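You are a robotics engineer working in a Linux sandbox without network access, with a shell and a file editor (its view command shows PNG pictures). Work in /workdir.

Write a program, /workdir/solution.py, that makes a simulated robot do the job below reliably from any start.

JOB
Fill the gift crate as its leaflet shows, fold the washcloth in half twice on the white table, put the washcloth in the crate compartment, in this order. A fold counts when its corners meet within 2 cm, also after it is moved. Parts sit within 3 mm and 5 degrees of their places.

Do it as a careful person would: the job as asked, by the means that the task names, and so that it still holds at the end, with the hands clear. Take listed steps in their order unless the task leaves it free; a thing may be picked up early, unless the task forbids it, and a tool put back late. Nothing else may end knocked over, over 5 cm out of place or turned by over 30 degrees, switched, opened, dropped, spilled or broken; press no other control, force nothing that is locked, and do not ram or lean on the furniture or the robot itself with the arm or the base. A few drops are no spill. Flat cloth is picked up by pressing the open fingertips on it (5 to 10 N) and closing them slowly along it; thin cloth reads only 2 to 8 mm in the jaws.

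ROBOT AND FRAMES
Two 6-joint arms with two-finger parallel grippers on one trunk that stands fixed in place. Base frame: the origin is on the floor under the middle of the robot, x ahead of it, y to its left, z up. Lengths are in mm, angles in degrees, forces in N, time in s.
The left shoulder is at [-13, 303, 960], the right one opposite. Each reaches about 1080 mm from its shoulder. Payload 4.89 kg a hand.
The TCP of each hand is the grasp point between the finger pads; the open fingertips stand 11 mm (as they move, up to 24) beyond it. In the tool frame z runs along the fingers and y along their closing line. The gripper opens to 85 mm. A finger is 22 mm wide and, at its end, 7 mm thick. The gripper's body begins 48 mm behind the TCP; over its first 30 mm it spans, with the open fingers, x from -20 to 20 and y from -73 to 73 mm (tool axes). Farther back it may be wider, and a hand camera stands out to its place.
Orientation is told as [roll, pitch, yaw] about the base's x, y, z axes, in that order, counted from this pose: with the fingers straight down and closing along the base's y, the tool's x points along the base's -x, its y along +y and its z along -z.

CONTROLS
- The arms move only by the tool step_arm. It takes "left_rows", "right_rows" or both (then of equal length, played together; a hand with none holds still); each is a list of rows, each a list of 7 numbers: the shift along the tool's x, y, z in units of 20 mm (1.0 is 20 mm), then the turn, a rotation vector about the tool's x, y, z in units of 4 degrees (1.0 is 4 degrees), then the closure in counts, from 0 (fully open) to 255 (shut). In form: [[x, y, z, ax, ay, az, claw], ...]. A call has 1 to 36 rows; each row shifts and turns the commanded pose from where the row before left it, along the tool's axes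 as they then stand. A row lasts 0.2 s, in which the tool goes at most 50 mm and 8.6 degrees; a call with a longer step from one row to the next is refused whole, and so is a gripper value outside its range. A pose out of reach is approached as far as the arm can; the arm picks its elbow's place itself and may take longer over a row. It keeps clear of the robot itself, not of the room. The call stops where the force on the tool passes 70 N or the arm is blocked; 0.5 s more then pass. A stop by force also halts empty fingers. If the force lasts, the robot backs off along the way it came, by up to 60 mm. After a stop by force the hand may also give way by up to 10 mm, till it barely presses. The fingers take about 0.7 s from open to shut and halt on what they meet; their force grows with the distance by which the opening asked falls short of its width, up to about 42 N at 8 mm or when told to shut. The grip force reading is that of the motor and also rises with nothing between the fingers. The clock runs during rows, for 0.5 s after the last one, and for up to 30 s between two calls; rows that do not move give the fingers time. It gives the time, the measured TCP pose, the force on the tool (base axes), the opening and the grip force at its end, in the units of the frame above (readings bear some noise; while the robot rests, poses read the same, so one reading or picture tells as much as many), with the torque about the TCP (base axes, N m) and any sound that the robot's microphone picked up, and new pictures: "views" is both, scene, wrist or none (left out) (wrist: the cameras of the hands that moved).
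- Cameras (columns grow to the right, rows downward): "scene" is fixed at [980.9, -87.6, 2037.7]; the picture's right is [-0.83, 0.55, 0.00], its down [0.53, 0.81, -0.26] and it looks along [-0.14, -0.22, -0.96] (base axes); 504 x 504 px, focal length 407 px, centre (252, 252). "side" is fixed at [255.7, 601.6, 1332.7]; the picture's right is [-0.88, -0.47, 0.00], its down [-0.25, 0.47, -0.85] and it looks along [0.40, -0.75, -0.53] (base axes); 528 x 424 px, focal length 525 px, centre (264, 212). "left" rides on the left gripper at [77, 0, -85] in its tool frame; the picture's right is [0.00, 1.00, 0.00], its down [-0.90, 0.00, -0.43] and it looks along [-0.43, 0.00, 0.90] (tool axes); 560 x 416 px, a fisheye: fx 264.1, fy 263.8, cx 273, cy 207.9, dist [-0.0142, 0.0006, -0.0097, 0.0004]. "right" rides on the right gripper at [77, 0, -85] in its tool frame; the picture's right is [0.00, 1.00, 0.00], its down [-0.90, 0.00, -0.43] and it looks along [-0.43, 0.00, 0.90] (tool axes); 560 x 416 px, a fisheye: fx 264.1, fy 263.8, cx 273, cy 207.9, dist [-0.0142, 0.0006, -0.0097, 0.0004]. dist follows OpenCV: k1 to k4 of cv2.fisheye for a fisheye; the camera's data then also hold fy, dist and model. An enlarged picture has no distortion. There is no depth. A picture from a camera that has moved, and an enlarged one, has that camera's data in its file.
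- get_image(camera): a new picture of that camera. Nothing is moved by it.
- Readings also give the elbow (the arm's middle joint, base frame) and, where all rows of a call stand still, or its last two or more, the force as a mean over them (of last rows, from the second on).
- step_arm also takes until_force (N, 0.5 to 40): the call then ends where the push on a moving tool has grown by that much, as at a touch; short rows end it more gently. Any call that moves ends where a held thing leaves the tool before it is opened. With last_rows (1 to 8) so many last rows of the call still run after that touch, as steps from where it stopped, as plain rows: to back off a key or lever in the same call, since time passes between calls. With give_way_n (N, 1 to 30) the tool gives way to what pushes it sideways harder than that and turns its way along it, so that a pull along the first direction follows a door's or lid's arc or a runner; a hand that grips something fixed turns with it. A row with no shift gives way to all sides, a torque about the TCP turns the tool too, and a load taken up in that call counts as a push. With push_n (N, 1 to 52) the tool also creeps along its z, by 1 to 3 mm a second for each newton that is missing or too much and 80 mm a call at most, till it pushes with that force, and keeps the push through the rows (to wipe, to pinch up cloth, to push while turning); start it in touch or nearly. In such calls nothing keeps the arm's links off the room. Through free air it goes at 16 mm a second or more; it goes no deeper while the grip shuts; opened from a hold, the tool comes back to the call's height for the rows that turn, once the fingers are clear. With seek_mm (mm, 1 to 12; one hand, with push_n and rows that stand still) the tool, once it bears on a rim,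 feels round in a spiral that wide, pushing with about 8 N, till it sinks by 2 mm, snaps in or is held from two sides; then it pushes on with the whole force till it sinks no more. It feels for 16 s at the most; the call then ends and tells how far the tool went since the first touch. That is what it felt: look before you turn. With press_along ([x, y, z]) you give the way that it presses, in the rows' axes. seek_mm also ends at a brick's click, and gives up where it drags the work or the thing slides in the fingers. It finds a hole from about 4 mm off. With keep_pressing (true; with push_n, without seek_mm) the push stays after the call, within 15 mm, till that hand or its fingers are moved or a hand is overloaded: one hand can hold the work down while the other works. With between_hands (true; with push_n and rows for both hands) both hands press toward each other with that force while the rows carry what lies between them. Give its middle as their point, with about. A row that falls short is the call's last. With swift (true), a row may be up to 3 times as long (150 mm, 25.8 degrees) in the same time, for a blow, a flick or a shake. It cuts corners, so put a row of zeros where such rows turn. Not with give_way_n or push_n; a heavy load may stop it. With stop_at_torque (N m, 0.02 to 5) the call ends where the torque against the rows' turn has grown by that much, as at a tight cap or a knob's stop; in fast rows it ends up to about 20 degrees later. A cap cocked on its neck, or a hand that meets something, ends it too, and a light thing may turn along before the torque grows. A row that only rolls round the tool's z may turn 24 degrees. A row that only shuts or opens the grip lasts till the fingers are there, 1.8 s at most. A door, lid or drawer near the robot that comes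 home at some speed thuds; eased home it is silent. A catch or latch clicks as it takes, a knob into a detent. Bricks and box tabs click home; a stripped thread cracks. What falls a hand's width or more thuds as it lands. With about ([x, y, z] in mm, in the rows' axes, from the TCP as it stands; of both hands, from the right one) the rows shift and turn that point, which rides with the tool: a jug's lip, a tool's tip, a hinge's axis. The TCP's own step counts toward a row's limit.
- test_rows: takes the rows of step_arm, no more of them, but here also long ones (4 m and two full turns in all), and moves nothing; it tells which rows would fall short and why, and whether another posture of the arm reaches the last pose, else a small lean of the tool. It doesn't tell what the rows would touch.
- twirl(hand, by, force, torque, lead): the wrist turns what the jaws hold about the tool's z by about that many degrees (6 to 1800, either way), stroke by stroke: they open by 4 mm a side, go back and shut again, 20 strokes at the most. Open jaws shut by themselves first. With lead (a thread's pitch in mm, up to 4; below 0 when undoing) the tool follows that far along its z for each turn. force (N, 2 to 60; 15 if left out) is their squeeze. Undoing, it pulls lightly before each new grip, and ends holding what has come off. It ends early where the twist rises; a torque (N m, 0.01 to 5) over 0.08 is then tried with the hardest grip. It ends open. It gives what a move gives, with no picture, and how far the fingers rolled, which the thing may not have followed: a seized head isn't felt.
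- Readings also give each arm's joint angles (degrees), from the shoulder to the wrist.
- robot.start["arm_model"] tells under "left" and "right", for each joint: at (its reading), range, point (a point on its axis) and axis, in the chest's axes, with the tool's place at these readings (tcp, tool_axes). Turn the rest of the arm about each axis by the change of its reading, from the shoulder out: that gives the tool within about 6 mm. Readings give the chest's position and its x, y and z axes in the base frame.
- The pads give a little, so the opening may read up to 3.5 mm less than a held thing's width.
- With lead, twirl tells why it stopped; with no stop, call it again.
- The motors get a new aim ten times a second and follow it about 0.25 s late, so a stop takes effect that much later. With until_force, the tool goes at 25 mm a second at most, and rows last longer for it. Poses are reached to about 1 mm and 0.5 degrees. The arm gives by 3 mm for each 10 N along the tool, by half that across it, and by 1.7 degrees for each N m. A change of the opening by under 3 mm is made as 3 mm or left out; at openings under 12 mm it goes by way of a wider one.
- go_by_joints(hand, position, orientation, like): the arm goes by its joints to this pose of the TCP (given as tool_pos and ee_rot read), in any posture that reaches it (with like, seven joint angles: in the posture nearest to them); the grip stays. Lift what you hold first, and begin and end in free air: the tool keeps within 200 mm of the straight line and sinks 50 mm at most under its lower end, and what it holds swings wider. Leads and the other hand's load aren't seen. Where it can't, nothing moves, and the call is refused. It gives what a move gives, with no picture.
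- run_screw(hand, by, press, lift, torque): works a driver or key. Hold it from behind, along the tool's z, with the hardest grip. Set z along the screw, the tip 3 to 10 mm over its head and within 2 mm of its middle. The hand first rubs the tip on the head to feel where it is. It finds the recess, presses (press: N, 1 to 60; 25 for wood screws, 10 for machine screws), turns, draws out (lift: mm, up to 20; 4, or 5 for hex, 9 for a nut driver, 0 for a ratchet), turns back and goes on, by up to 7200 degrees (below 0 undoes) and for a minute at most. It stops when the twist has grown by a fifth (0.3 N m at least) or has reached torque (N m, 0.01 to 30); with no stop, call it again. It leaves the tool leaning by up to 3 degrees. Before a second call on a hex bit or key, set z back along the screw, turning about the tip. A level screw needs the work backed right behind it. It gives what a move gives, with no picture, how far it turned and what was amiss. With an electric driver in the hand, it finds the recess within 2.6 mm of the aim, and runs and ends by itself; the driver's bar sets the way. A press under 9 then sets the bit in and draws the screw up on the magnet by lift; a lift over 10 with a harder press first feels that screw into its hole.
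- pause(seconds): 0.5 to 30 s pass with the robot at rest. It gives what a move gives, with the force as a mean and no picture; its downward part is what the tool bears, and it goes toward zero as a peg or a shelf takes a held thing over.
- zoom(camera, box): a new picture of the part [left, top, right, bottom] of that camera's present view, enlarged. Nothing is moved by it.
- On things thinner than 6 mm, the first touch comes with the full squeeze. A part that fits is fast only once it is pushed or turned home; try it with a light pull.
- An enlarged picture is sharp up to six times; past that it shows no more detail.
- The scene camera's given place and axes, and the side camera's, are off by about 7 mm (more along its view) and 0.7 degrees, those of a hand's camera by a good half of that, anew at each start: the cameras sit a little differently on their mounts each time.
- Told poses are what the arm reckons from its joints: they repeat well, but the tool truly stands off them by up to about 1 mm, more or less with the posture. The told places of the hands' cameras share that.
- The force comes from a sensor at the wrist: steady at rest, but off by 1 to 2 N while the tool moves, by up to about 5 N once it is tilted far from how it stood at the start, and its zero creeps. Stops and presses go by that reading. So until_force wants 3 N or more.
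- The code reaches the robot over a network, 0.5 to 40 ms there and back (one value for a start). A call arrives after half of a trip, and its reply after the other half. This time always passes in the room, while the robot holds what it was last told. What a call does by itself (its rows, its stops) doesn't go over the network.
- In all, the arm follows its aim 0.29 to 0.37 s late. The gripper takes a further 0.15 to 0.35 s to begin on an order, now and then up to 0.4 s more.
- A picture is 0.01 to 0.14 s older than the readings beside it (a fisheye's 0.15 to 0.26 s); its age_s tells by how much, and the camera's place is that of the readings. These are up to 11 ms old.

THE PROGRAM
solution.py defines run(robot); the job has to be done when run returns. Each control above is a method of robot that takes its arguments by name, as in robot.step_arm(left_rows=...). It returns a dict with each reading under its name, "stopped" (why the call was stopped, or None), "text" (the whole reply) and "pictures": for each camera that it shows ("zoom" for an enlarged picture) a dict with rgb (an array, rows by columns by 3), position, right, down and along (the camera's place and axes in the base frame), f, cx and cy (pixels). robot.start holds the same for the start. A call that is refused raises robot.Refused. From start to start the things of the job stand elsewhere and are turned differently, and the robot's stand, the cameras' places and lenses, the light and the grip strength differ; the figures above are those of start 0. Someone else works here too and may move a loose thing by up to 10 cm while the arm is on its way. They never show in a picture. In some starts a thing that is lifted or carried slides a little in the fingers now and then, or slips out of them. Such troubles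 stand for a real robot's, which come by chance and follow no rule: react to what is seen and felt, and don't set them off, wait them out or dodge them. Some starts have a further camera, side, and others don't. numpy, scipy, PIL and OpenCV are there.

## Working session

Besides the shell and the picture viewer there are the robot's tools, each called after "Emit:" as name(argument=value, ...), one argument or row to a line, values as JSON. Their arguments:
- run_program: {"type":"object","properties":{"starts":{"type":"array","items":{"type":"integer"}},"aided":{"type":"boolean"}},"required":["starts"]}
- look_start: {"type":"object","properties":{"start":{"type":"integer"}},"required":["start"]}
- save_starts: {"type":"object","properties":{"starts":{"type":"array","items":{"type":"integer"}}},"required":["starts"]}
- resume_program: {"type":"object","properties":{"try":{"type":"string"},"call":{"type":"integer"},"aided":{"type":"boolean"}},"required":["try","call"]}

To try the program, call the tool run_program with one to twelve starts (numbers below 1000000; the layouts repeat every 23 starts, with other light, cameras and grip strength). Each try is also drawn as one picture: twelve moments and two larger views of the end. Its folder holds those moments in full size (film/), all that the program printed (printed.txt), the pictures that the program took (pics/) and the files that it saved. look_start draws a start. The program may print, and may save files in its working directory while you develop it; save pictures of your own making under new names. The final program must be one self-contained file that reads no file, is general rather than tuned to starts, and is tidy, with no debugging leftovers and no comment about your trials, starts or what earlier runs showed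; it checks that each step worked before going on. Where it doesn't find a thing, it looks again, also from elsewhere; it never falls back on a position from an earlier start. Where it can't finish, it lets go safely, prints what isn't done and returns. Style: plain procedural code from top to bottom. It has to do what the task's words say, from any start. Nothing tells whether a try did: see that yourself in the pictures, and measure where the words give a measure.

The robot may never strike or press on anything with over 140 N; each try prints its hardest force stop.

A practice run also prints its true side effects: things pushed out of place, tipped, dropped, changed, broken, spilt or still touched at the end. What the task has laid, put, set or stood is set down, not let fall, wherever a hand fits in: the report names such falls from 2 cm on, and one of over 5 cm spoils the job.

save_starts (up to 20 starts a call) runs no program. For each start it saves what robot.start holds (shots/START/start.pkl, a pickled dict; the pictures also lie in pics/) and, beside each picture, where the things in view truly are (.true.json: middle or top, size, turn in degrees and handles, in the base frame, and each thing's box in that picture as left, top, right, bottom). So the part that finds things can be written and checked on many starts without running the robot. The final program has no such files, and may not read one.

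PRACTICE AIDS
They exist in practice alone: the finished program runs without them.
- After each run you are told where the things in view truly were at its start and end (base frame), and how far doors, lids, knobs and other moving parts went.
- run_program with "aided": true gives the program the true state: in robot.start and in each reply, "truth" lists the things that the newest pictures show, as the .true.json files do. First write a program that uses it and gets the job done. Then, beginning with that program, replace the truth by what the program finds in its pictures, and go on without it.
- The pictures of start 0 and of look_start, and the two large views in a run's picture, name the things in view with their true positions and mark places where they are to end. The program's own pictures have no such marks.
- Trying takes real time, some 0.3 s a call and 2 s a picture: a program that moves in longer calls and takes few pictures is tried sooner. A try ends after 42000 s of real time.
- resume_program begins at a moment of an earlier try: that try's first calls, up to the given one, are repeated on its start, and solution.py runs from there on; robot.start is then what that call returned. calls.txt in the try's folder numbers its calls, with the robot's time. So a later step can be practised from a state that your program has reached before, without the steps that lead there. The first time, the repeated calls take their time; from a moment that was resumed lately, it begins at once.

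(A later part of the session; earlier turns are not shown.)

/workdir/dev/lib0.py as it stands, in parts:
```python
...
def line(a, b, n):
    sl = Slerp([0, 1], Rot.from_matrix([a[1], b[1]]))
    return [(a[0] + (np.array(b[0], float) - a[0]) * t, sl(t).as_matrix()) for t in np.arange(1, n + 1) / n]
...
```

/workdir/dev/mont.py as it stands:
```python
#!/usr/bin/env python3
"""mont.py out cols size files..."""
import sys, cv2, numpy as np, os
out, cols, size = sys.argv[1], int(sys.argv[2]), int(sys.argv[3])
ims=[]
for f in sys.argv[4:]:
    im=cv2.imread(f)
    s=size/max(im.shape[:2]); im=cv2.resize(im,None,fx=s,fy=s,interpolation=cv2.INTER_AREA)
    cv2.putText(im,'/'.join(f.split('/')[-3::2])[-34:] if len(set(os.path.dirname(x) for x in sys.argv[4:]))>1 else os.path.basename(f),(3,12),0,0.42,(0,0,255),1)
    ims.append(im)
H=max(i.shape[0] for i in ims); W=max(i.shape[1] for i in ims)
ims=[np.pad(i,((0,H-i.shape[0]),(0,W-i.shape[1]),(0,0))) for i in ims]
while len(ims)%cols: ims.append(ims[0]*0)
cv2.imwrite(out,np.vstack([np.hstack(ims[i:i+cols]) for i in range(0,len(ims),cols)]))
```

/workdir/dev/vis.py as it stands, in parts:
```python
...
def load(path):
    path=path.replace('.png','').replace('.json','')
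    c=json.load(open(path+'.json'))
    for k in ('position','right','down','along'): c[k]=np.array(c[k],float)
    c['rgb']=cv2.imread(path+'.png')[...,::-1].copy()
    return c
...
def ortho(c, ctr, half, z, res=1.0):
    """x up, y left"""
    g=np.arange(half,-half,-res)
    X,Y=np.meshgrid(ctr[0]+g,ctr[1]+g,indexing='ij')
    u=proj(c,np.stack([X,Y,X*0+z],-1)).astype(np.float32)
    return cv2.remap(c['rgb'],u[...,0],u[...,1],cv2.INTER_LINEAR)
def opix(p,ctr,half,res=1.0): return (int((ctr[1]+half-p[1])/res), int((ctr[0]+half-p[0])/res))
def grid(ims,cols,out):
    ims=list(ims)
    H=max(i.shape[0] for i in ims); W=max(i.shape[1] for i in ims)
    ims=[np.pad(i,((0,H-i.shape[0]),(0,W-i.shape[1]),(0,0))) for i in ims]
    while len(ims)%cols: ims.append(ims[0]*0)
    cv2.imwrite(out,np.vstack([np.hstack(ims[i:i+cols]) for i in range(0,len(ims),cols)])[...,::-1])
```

View /tmp/a.png

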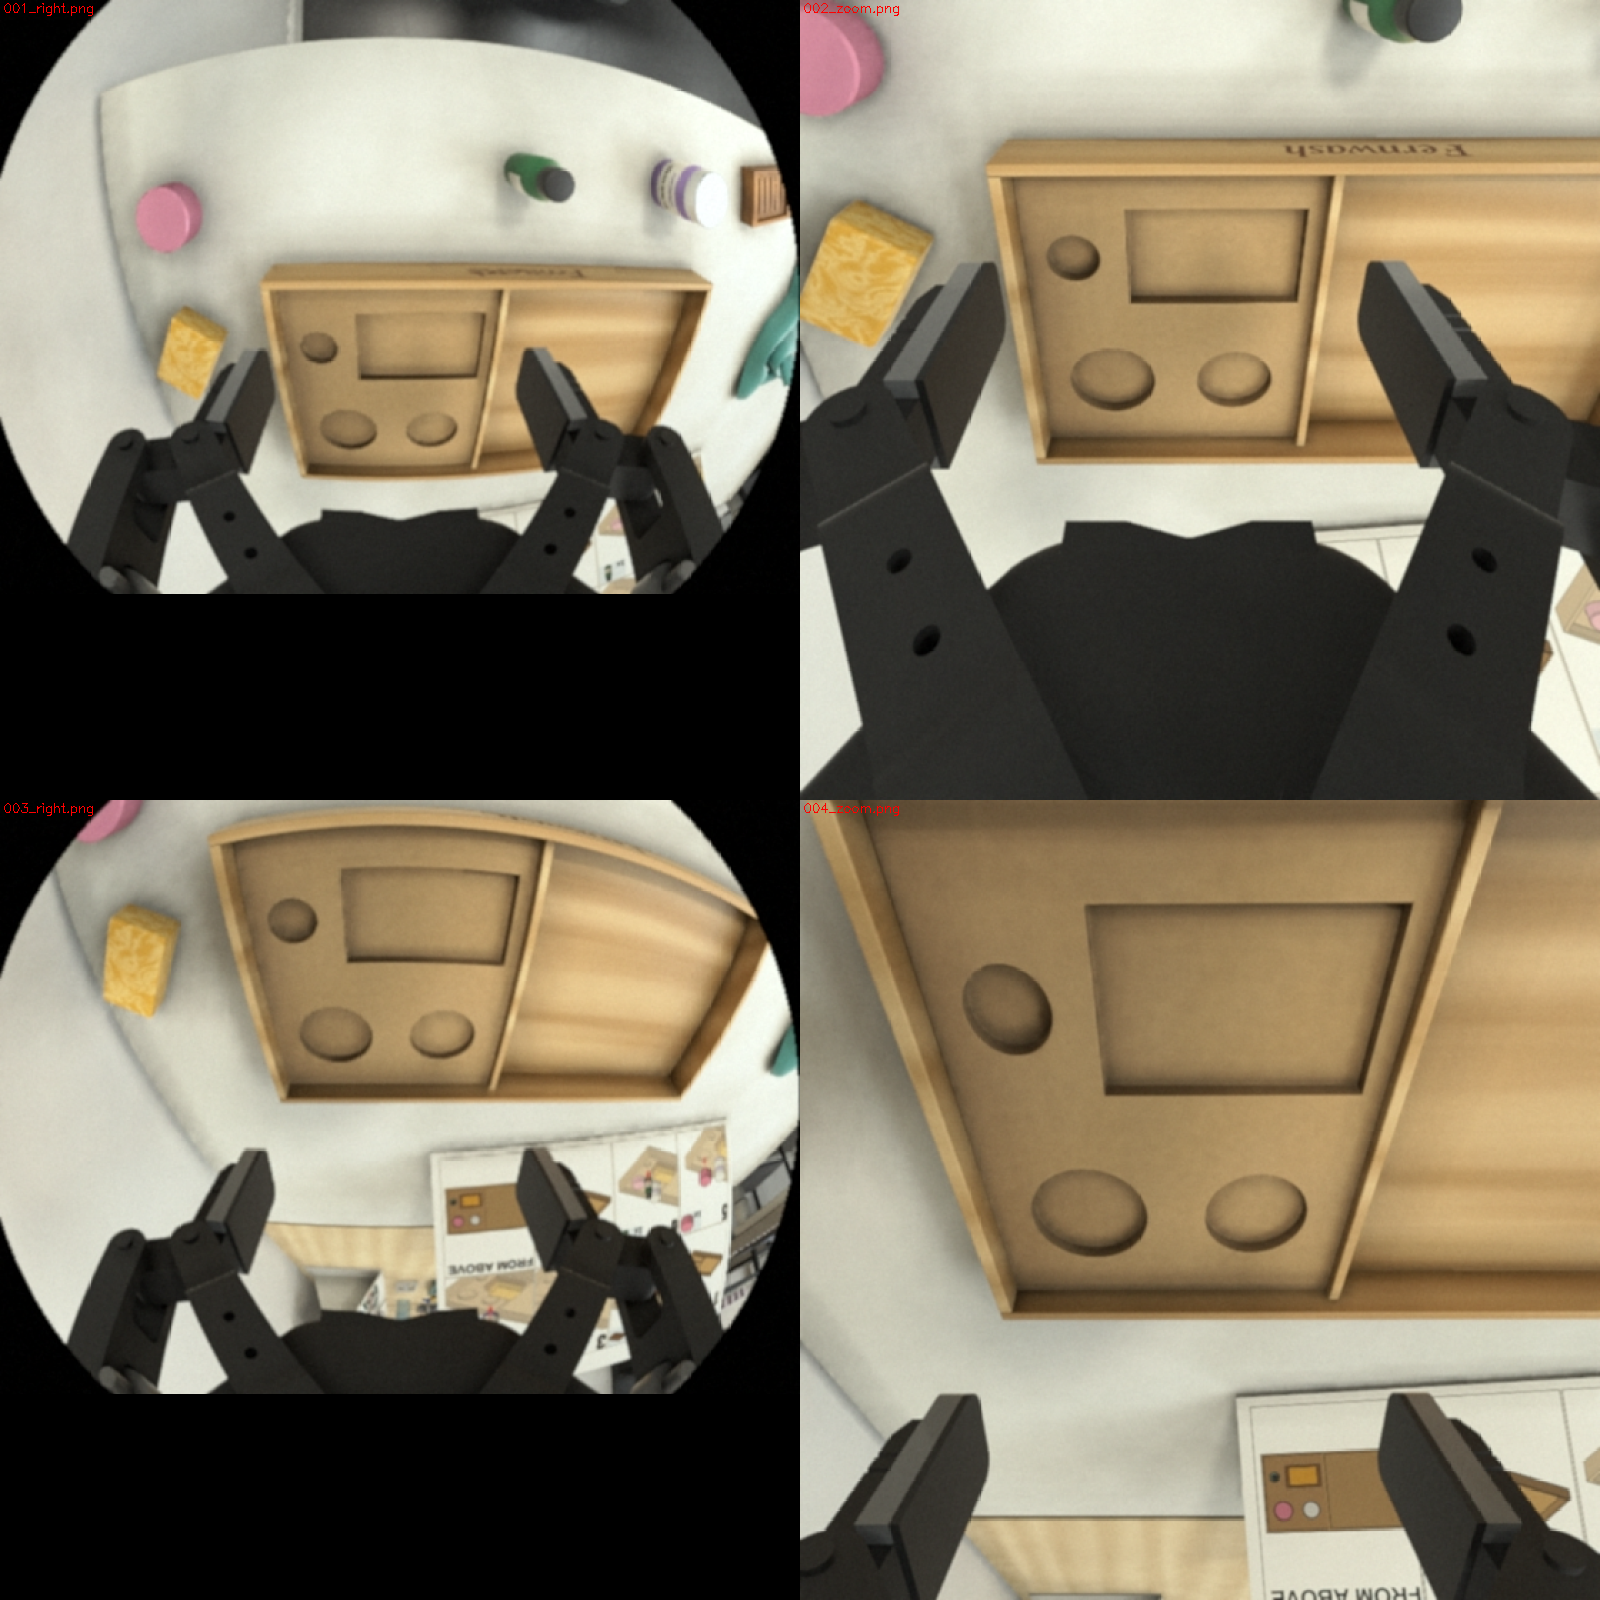

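View /tmp/b.png

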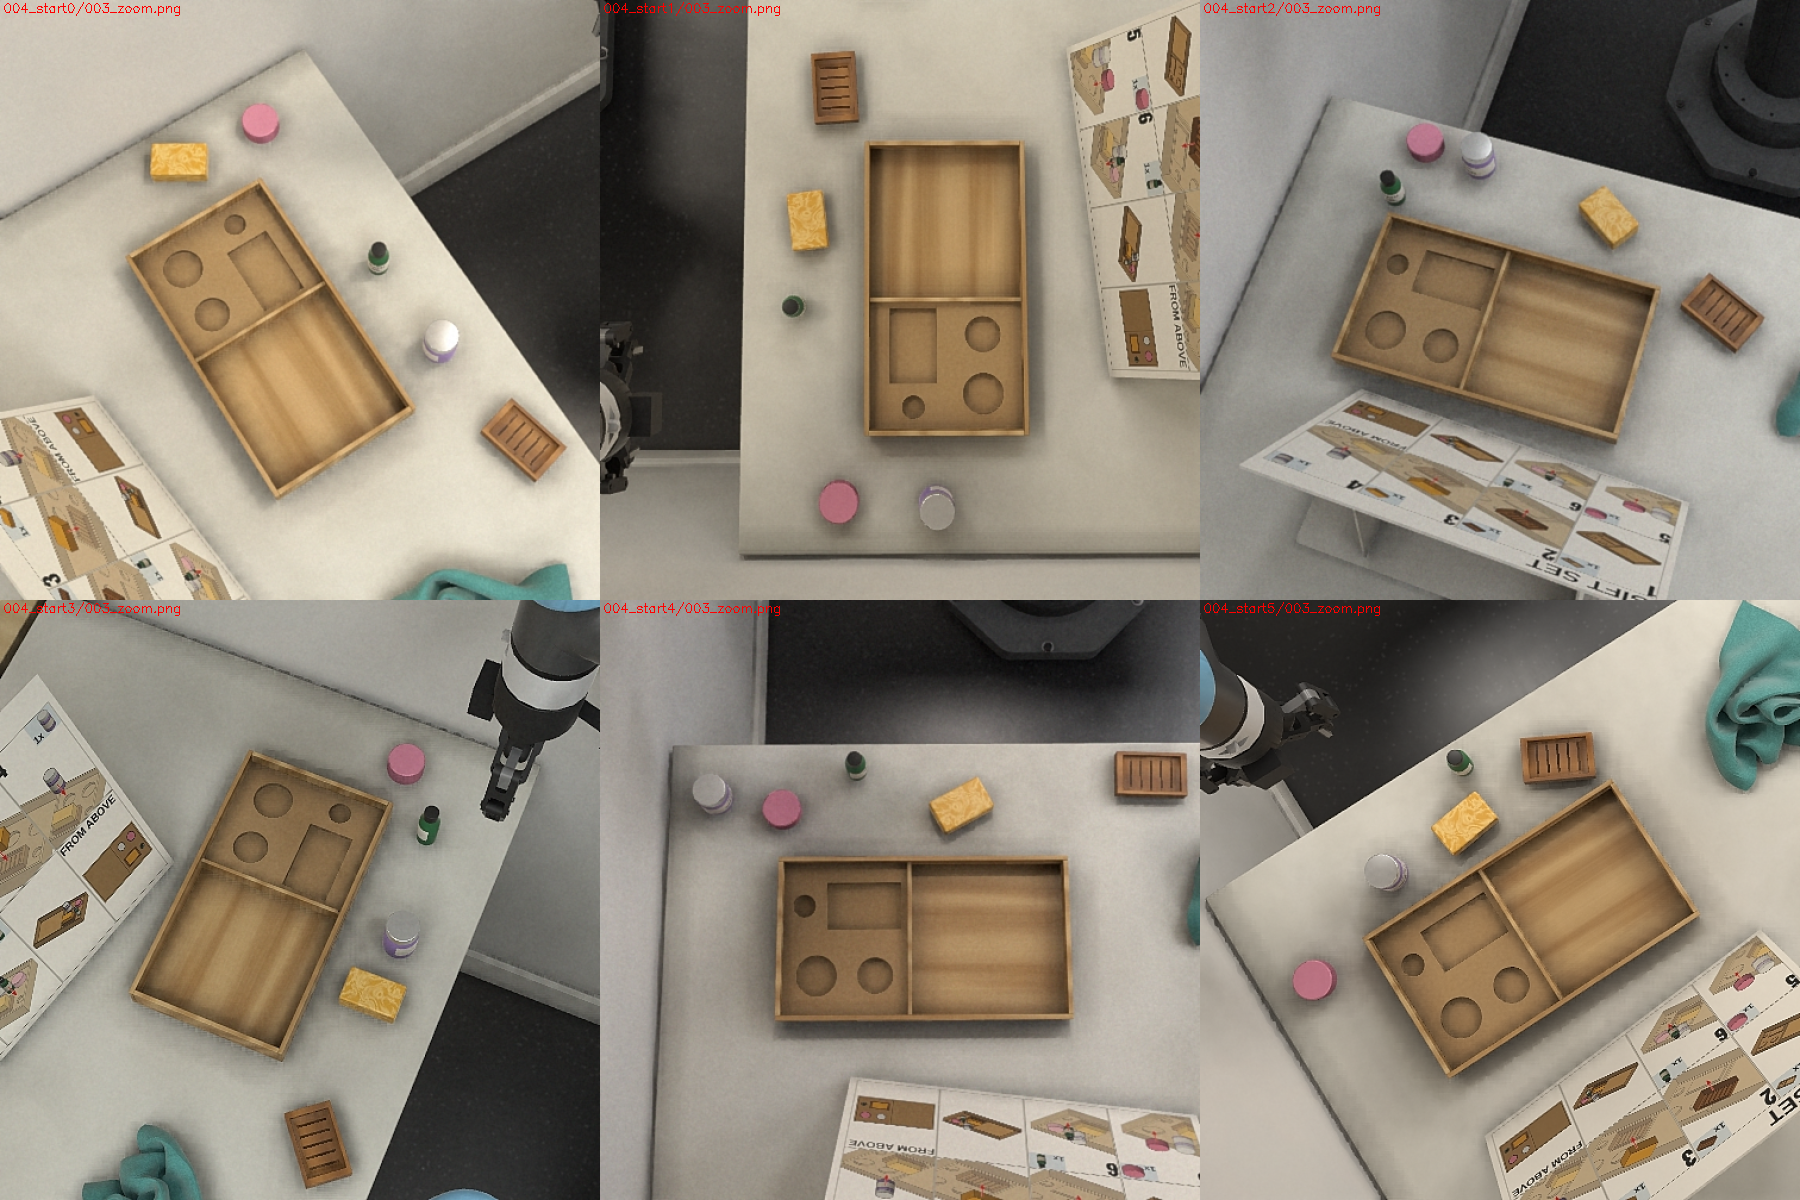

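```bash
cd /workdir; python3 dev/mont.py /tmp/a.png 2 800 runs/002_start0/pics/00[1-4]_zoom.png; cat runs/003_start0/pics/001_right.json; cat runs/003_start0/pics/002_zoom.json; cat runs/003_start0/printed.txt | head -40
```

```text
{"position": [684.7, -559.8, 984.7], "right": [0.0003, 1.0, -0.0009], "down": [0.9037, 0.0001, 0.4282], "along": [0.4282, -0.0009, -0.9037], "f": 264.1, "cx": 273.0, "cy": 207.9, "fy": 263.8, "dist": [-0.0142, 0.0006, -0.0097, 0.0004], "model": "fisheye", "age_s": 0.164}{"position": [684.7, -559.7, 984.5], "right": [0.0004, 1.0, -0.0009], "down": [0.9036, 0.0001, 0.4284], "along": [0.4284, -0.0009, -0.9036], "f": 364.5, "cx": 261.0, "cy": 130.2, "age_s": 0.194}2.7 right aim [ 760. -560.  900.] at [760.3, -559.8, 900.1] [0.0, 0.1, 0.0] F [-0.6, 0.3, 0.5] w 85.3 None n 10 real 7.4
clock: 2.7
left_tool_pos: [558.3, -47.4, 1076.0]
left_ee_rot: [0.0, 0.1, 0.0]
left_force: [0.1, 0.3, -0.3]
left_moment: [-0.03, 0.02, 0.0]
left_grip_width: 85.3
left_grip_force: 0.1
left_joint angles: [31.9, 25.0, 0.0, 69.0, 93.9, 90.0, 31.9]
left_elbow: [209.0, 318.9, 1344.9]
right_tool_pos: [760.3, -559.8, 900.1]
right_ee_rot: [0.0, 0.1, 0.0]
right_force: [-0.6, 0.3, 0.5]
right_moment: [-0.01, -0.09, -0.01]
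right_grip_width: 85.3
right_grip_force: 0.1
right_joint angles: [-22.1, 35.4, 0.0, 79.4, 114.6, 90.1, -22.1]
right_elbow: [291.0, -506.0, 1307.1]
right joints allow a turn about the tool's z of: [190.0, -150.0]
chest position: [0.1, 0.2, 960.0]
chest axes: [[1.0, 0.0001, 0.0], [-0.0001, 1.0, -0.0001], [0.0, 0.0001, 1.0]]
1.38 times; it has an f, cx and cy of its own
{'position': array([ 684.7, -559.7,  984.5]), 'right': array([ 4.e-04,  1.e+00, -9.e-04]), 'down': array([9.036e-01, 1.000e-04, 4.284e-01]), 'along': array([ 4.284e-01, -9.000e-04, -9.036e-01]), 'f': 364.5, 'cx': 261.0, 'cy': 130.2, 'age_s': 0.194}
4.4 right aim [ 860. -560.  900.] at [859.7, -560.2, 900.6] [0.0, -25.1, -0.1] F [-0.9, 1.4, -0.6] w 85.3 None n 4 real 4.8
7.5 right aim [ 860. -560.  900.] at [860.3, -559.9, 898.8] [-0.1, 0.1, 90.1] F [0.1, 0.3, 0.0] w 85.3 None n 12 real 6.9
10.2 right aim [ 860. -560.  900.] at [861.3, -559.3, 900.6] [0.5, 0.0, 156.3] F [-0.4, 0.5, -0.5] w 85.3 None n 12 real 6.9
clock: 10.2
left_tool_pos: [558.3, -47.7, 1075.8]
left_ee_rot: [0.0, 0.1, 0.0]
left_force: [0.5, 0.1, -0.4]
left_moment: [-0.01, 0.08, 0.01]
left_grip_width: 85.3
left_grip_force: 0.0
left_joint angles: [31.9, 25.0, 0.0, 69.0, 93.9, 90.0, 31.9]
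left_elbow: [209.0, 318.9, 1344.9]
right_tool_pos: [861.3, -559.3, 900.6]
right_ee_rot: [0.5, 0.0, 156.3]
right_force: [-0.4, 0.5, -0.5]
right_moment: [-0.05, -0.06, -0.01]
right_grip_width: 85.3
```

View /tmp/a.png

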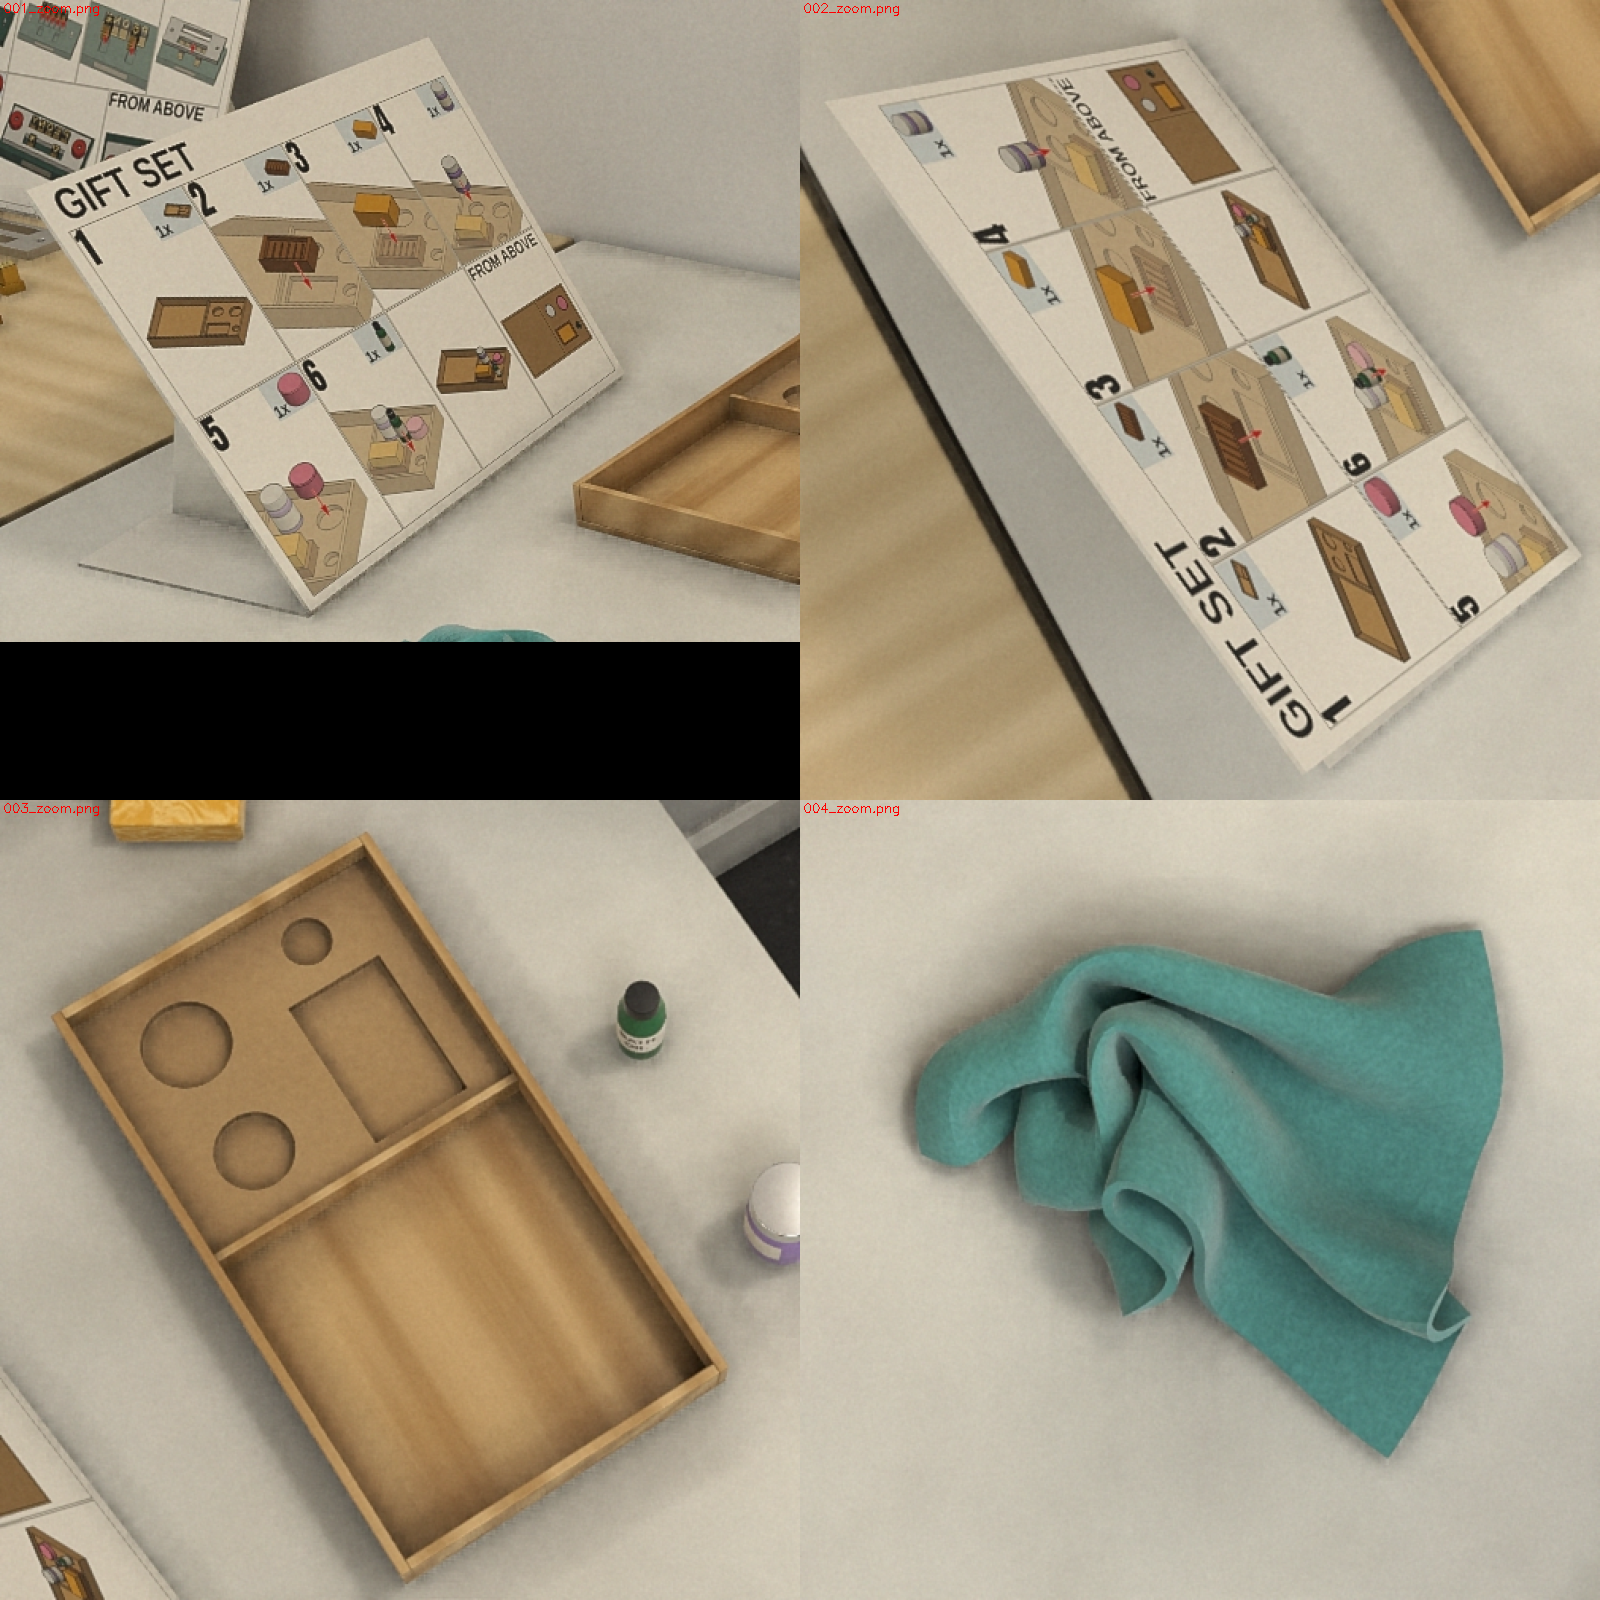

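```bash
cd /workdir; cat > /tmp/t.py <<'E'
import pickle, json, numpy as np, glob
np.set_printoptions(linewidth=200, suppress=True)
for k in range(12):
    s=pickle.load(open(f'shots/{k}/start.pkl','rb'))
    T={}
    for f in glob.glob(f'shots/{k}/pics/*.true.json'):
        for t in json.load(open(f))['things']: T[t['name']]=t
    tb=T['white table']['top']
    print(k, tb, 'L',np.round(s['left_tool_pos']), 'R',np.round(s['right_tool_pos']), s['right_joint angles'], s['chest position'])
    print('    ', {n.split()[-1]:(int(t['centre'][0]-tb[0]+105),int(t['centre'][1]-tb[1]+195),int(t.get('yaw',0))) for n,t in T.items() if 'centre' in t})
s=pickle.load(open(f'shots/0/start.pkl','rb'))
print(s.keys()); print(json.dumps(s['arm_model']['right'],default=lambda a:np.array(a).tolist()))
for k in range(12):
    s=pickle.load(open(f'shots/{k}/start.pkl','rb')); c=s['pictures']['right']
    print(k,c['rgb'].shape,c['f'],c['cx'],c['cy'],c['dist'], s['text'][:0])
E
python3 /tmp/t.py
```

```text
0 [980.0, -272.0, 740.0] L [ 558.  -48. 1076.] R [ 412. -534. 1021.] [-39.2, -18.3, 0.0, 123.2, 104.9, 90.0, -39.2] [0.1, 0.1, 960.0]
     {'dish': (-191, 282, 104), 'soap': (-25, -264, -32), 'jar': (-172, 126, 4), 'tablet': (-143, -255, -116), 'vial': (-167, -7, 135), 'washcloth': (-16, 436, 0)}
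1 [980.0, -272.0, 740.0] L [ 473.  -31. 1013.] R [ 566. -572. 1057.] [-31.4, 3.8, 0.0, 98.8, 102.7, 90.0, -31.4] [0.1, -0.1, 960.2]
     {'dish': (-139, 252, -86), 'soap': (-172, 81, -83), 'jar': (-13, -264, 65), 'tablet': (-131, -261, 180), 'vial': (-187, -25, 118), 'washcloth': (-96, 484, 0), 'crate': (0, 0, -90)}
2 [980.0, -72.0, 740.0] L [ 542.  140. 1053.] R [ 572. -369. 1082.] [-9.3, 1.2, 0.0, 97.7, 99.1, 90.2, -9.3] [0.1, -0.0, 960.0]
     {'dish': (-96, 261, 65), 'soap': (-180, 89, -125), 'jar': (-209, -97, 46), 'tablet': (-215, -175, -105), 'vial': (-134, -189, 100), 'washcloth': (-41, 456, 0)}
3 [980.0, -72.0, 740.0] L [548. 116. 983.] R [ 644. -350. 1082.] [-6.3, 11.4, 0.0, 86.5, 97.9, 90.0, -6.4] [-0.3, 0.1, 959.8]
     {'dish': (-179, 258, -51), 'soap': (-169, 62, 1), 'jar': (-174, -18, -41), 'tablet': (-91, -251, -50), 'vial': (-152, -170, 60), 'washcloth': (-35, 428, 0), 'crate': (0, 0, -90)}
4 [980.0, -72.0, 740.0] L [ 555.   77. 1082.] R [ 530. -303. 1035.] [-2.1, -1.4, 0.0, 107.4, 105.9, 90.1, -2.2] [-0.0, 0.1, 959.9]
     {'dish': (-209, 294, 88), 'soap': (-168, 49, 119), 'jar': (-181, -265, -173), 'tablet': (-165, -179, -163), 'vial': (-218, -85, -169), 'washcloth': (-73, 427, 0), 'crate': (0, 0, -90)}
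5 [1030.0, -122.0, 740.0] L [ 628.  135. 1067.] R [ 659. -414. 1010.] [-12.3, 15.0, 0.0, 92.6, 107.6, 90.0, -12.3] [-0.0, 0.0, 960.1]
     {'dish': (-161, 139, -118), 'soap': (-154, -3, -83), 'jar': (-152, -114, 150), 'tablet': (-91, -259, -141), 'vial': (-220, 33, 5), 'washcloth': (-81, 401, 0), 'crate': (0, 0, -90)}
6 [980.0, -72.0, 740.0] L [ 540.  151. 1048.] R [ 612. -363.  985.] [-8.1, 10.4, 0.0, 102.2, 112.7, 89.9, -8.2] [-0.1, -0.1, 960.1]
     {'dish': (-195, 262, 1), 'soap': (-163, -36, 154), 'jar': (-19, -224, -9), 'tablet': (-141, -230, 13), 'vial': (-219, -159, 33), 'washcloth': (9, 425, 0), 'crate': (0, 0, -90)}
7 [980.0, -172.0, 740.0] L [550. 107. 986.] R [ 594. -506.  988.] [-23.4, 8.4, 0.0, 104.2, 112.7, 90.0, -23.4] [0.0, 0.1, 960.0]
     {'dish': (-165, 93, -67), 'soap': (-168, -26, 112), 'jar': (-170, 252, 9), 'tablet': (34, -265, -88), 'vial': (-196, -112, -107), 'washcloth': (-25, 410, 0), 'crate': (0, 0, -90)}
8 [980.0, -172.0, 740.0] L [ 561.    1. 1085.] R [ 637. -461. 1003.] [-17.5, 12.6, 0.0, 96.7, 109.3, 90.0, -17.4] [0.2, -0.0, 960.1]
     {'dish': (-179, 258, 131), 'soap': (-100, -268, -77), 'jar': (-173, 73, -76), 'tablet': (-160, -131, -92), 'vial': (-145, -72, -80), 'washcloth': (-40, 446, 0), 'crate': (0, 0, -90)}
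9 [980.0, -72.0, 740.0] L [ 556.   69. 1028.] R [ 541. -413.  995.] [-15.4, -0.1, 0.0, 112.3, 112.1, 89.9, -15.4] [0.1, 0.0, 960.0]
     {'dish': (-173, 311, -117), 'soap': (-167, -45, -123), 'jar': (-61, -238, -148), 'tablet': (-186, -253, 158), 'vial': (-154, -173, 78), 'washcloth': (-10, 432, 0), 'crate': (0, 0, -90)}
10 [980.0, -172.0, 740.0] L [612.  97. 989.] R [ 257. -601. 1069.] [-72.6, -37.6, 0.0, 125.5, 87.8, 90.0, -72.6] [-0.0, -0.0, 959.9]
     {'dish': (-128, 247, 70), 'soap': (-178, 44, -118), 'jar': (-162, -296, 114), 'tablet': (-194, -214, -63), 'vial': (-164, -148, -73), 'washcloth': (13, 403, 0), 'card': (-85, 857, -87)}
11 [980.0, -172.0, 740.0] L [ 591.   74. 1016.] R [ 546. -500. 1036.] [-25.2, -0.5, 0.0, 106.4, 106.0, 90.0, -25.1] [0.2, 0.2, 960.0]
     {'dish': (-163, 206, 60), 'soap': (-149, 19, 85), 'jar': (-165, -90, 15), 'tablet': (-231, -80, 179), 'vial': (-155, -267, 53), 'washcloth': (-11, 401, 0), 'crate': (0, 0, -90)}
dict_keys(['stopped', 'text', 'clock', 'left_tool_pos', 'left_ee_rot', 'left_force', 'left_moment', 'left_grip_width', 'left_grip_force', 'left_joint angles', 'left_elbow', 'right_tool_pos', 'right_ee_rot', 'right_force', 'right_moment', 'right_grip_width', 'right_grip_force', 'right_joint angles', 'right_elbow', 'chest position', 'chest axes', 'pictures', 'arm_model'])
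{"at": [-39.21, -18.32, 0.0, 123.15, 104.87, 90.02, -39.18], "range": [[-170.0, 170.0], [-95.0, 112.0], [0.0, 0.0], [2.0, 164.0], [-66.0, 273.0], [-170.0, 170.0], [-175.0, 175.0]], "point": [[60.0, -420.0, 0.0], [147.2, -313.1, 0.0], [147.2, -313.1, 0.0], [-39.1, -330.1, 403.5], [254.5, -569.7, 303.1], [334.8, -471.3, 303.1], [412.3, -534.6, 203.2]], "axis": [[0.0, 0.0, 1.0], [0.6322, 0.7748, 0.0], [0.0, 0.0, 0.0], [0.6322, 0.7748, 0.0], [-0.6322, -0.7748, 0.0], [-0.7748, 0.6322, -0.0005], [0.0002, -0.0006, -1.0]], "slides": [false, false, false, false, false, false, false], "tcp": [412.4, -534.6, 61.1], "tool_axes": [[-1.0, 0.0005, -0.0002], [0.0005, 1.0, -0.0006], [0.0002, -0.0006, -1.0]]}
0 (416, 560, 3) 264.1 273.0 207.9 [-0.0142  0.0006 -0.0097  0.0004] 
1 (416, 560, 3) 264.1 273.0 207.9 [-0.0142  0.0006 -0.0097  0.0004] 
2 (416, 560, 3) 264.1 273.0 207.9 [-0.0142  0.0006 -0.0097  0.0004] 
3 (416, 560, 3) 264.1 273.0 207.9 [-0.0142  0.0006 -0.0097  0.0004] 
4 (416, 560, 3) 264.1 273.0 207.9 [-0.0142  0.0006 -0.0097  0.0004] 
5 (416, 560, 3) 264.1 273.0 207.9 [-0.0142  0.0006 -0.0097  0.0004] 
6 (416, 560, 3) 264.1 273.0 207.9 [-0.0142  0.0006 -0.0097  0.0004] 
7 (416, 560, 3) 264.1 273.0 207.9 [-0.0142  0.0006 -0.0097  0.0004] 
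8 (416, 560, 3) 264.1 273.0 207.9 [-0.0142  0.0006 -0.0097  0.0004] 
9 (416, 560, 3) 264.1 273.0 207.9 [-0.0142  0.0006 -0.0097  0.0004] 
10 (416, 560, 3) 264.1 273.0 207.9 [-0.0142  0.0006 -0.0097  0.0004] 
11 (416, 560, 3) 264.1 273.0 207.9 [-0.0142  0.0006 -0.0097  0.0004] 
```

```bash
cd /workdir; python3 dev/mont.py /tmp/a.png 4 480 shots/{0..11}/pics/000_scene.png
```

```text
(no output)
```

View /tmp/a.png

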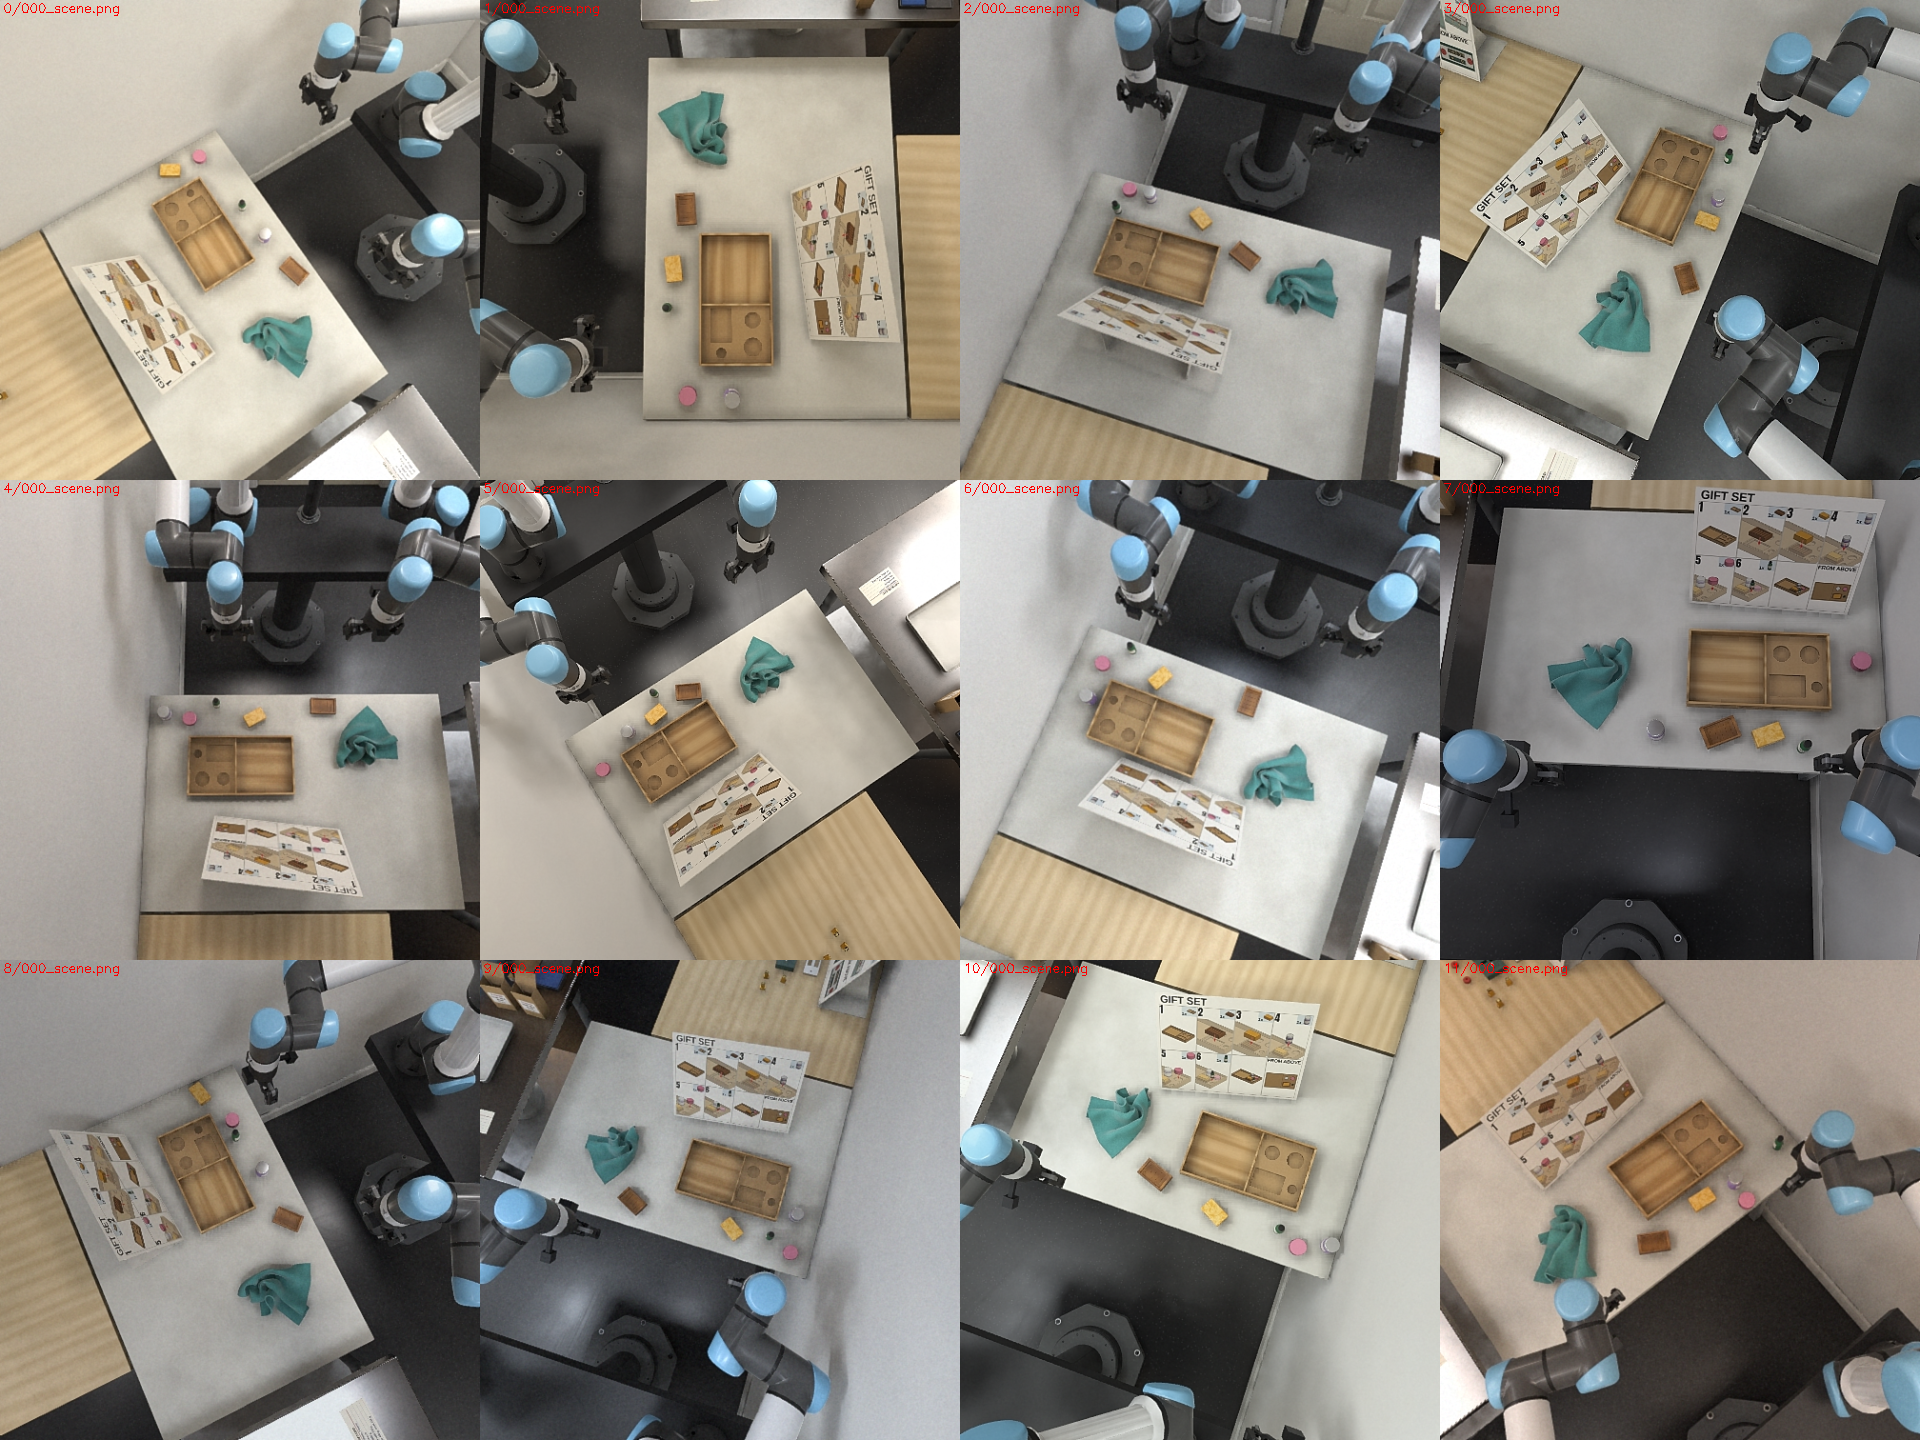

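```bash
cd /workdir; cat > /tmp/t.py <<'E'
import sys; sys.path.insert(0,'dev')
from vis import *
import glob
ims=[]
for k in (1,4,7,9,10,8):
    c=load(f'shots/{k}/pics/000_scene.png')
    tb=[t for t in json.load(open(f'shots/{k}/pics/000_scene.true.json'))['things'] if t['name']=='white table'][0]['top']
    ctr=(250,tb[1]-512)
    o=ortho(c,ctr,250,0,1.0)
    for d in (0,-20,-40,-60): cv2.line(o,opix((500,ctr[1]+d),ctr,250),opix((400,ctr[1]+d),ctr,250),(255,0,0),1)
    ims.append(o)
grid(ims,3,'/tmp/a.png')
E
python3 /tmp/t.py
```

```text
(no output)
```

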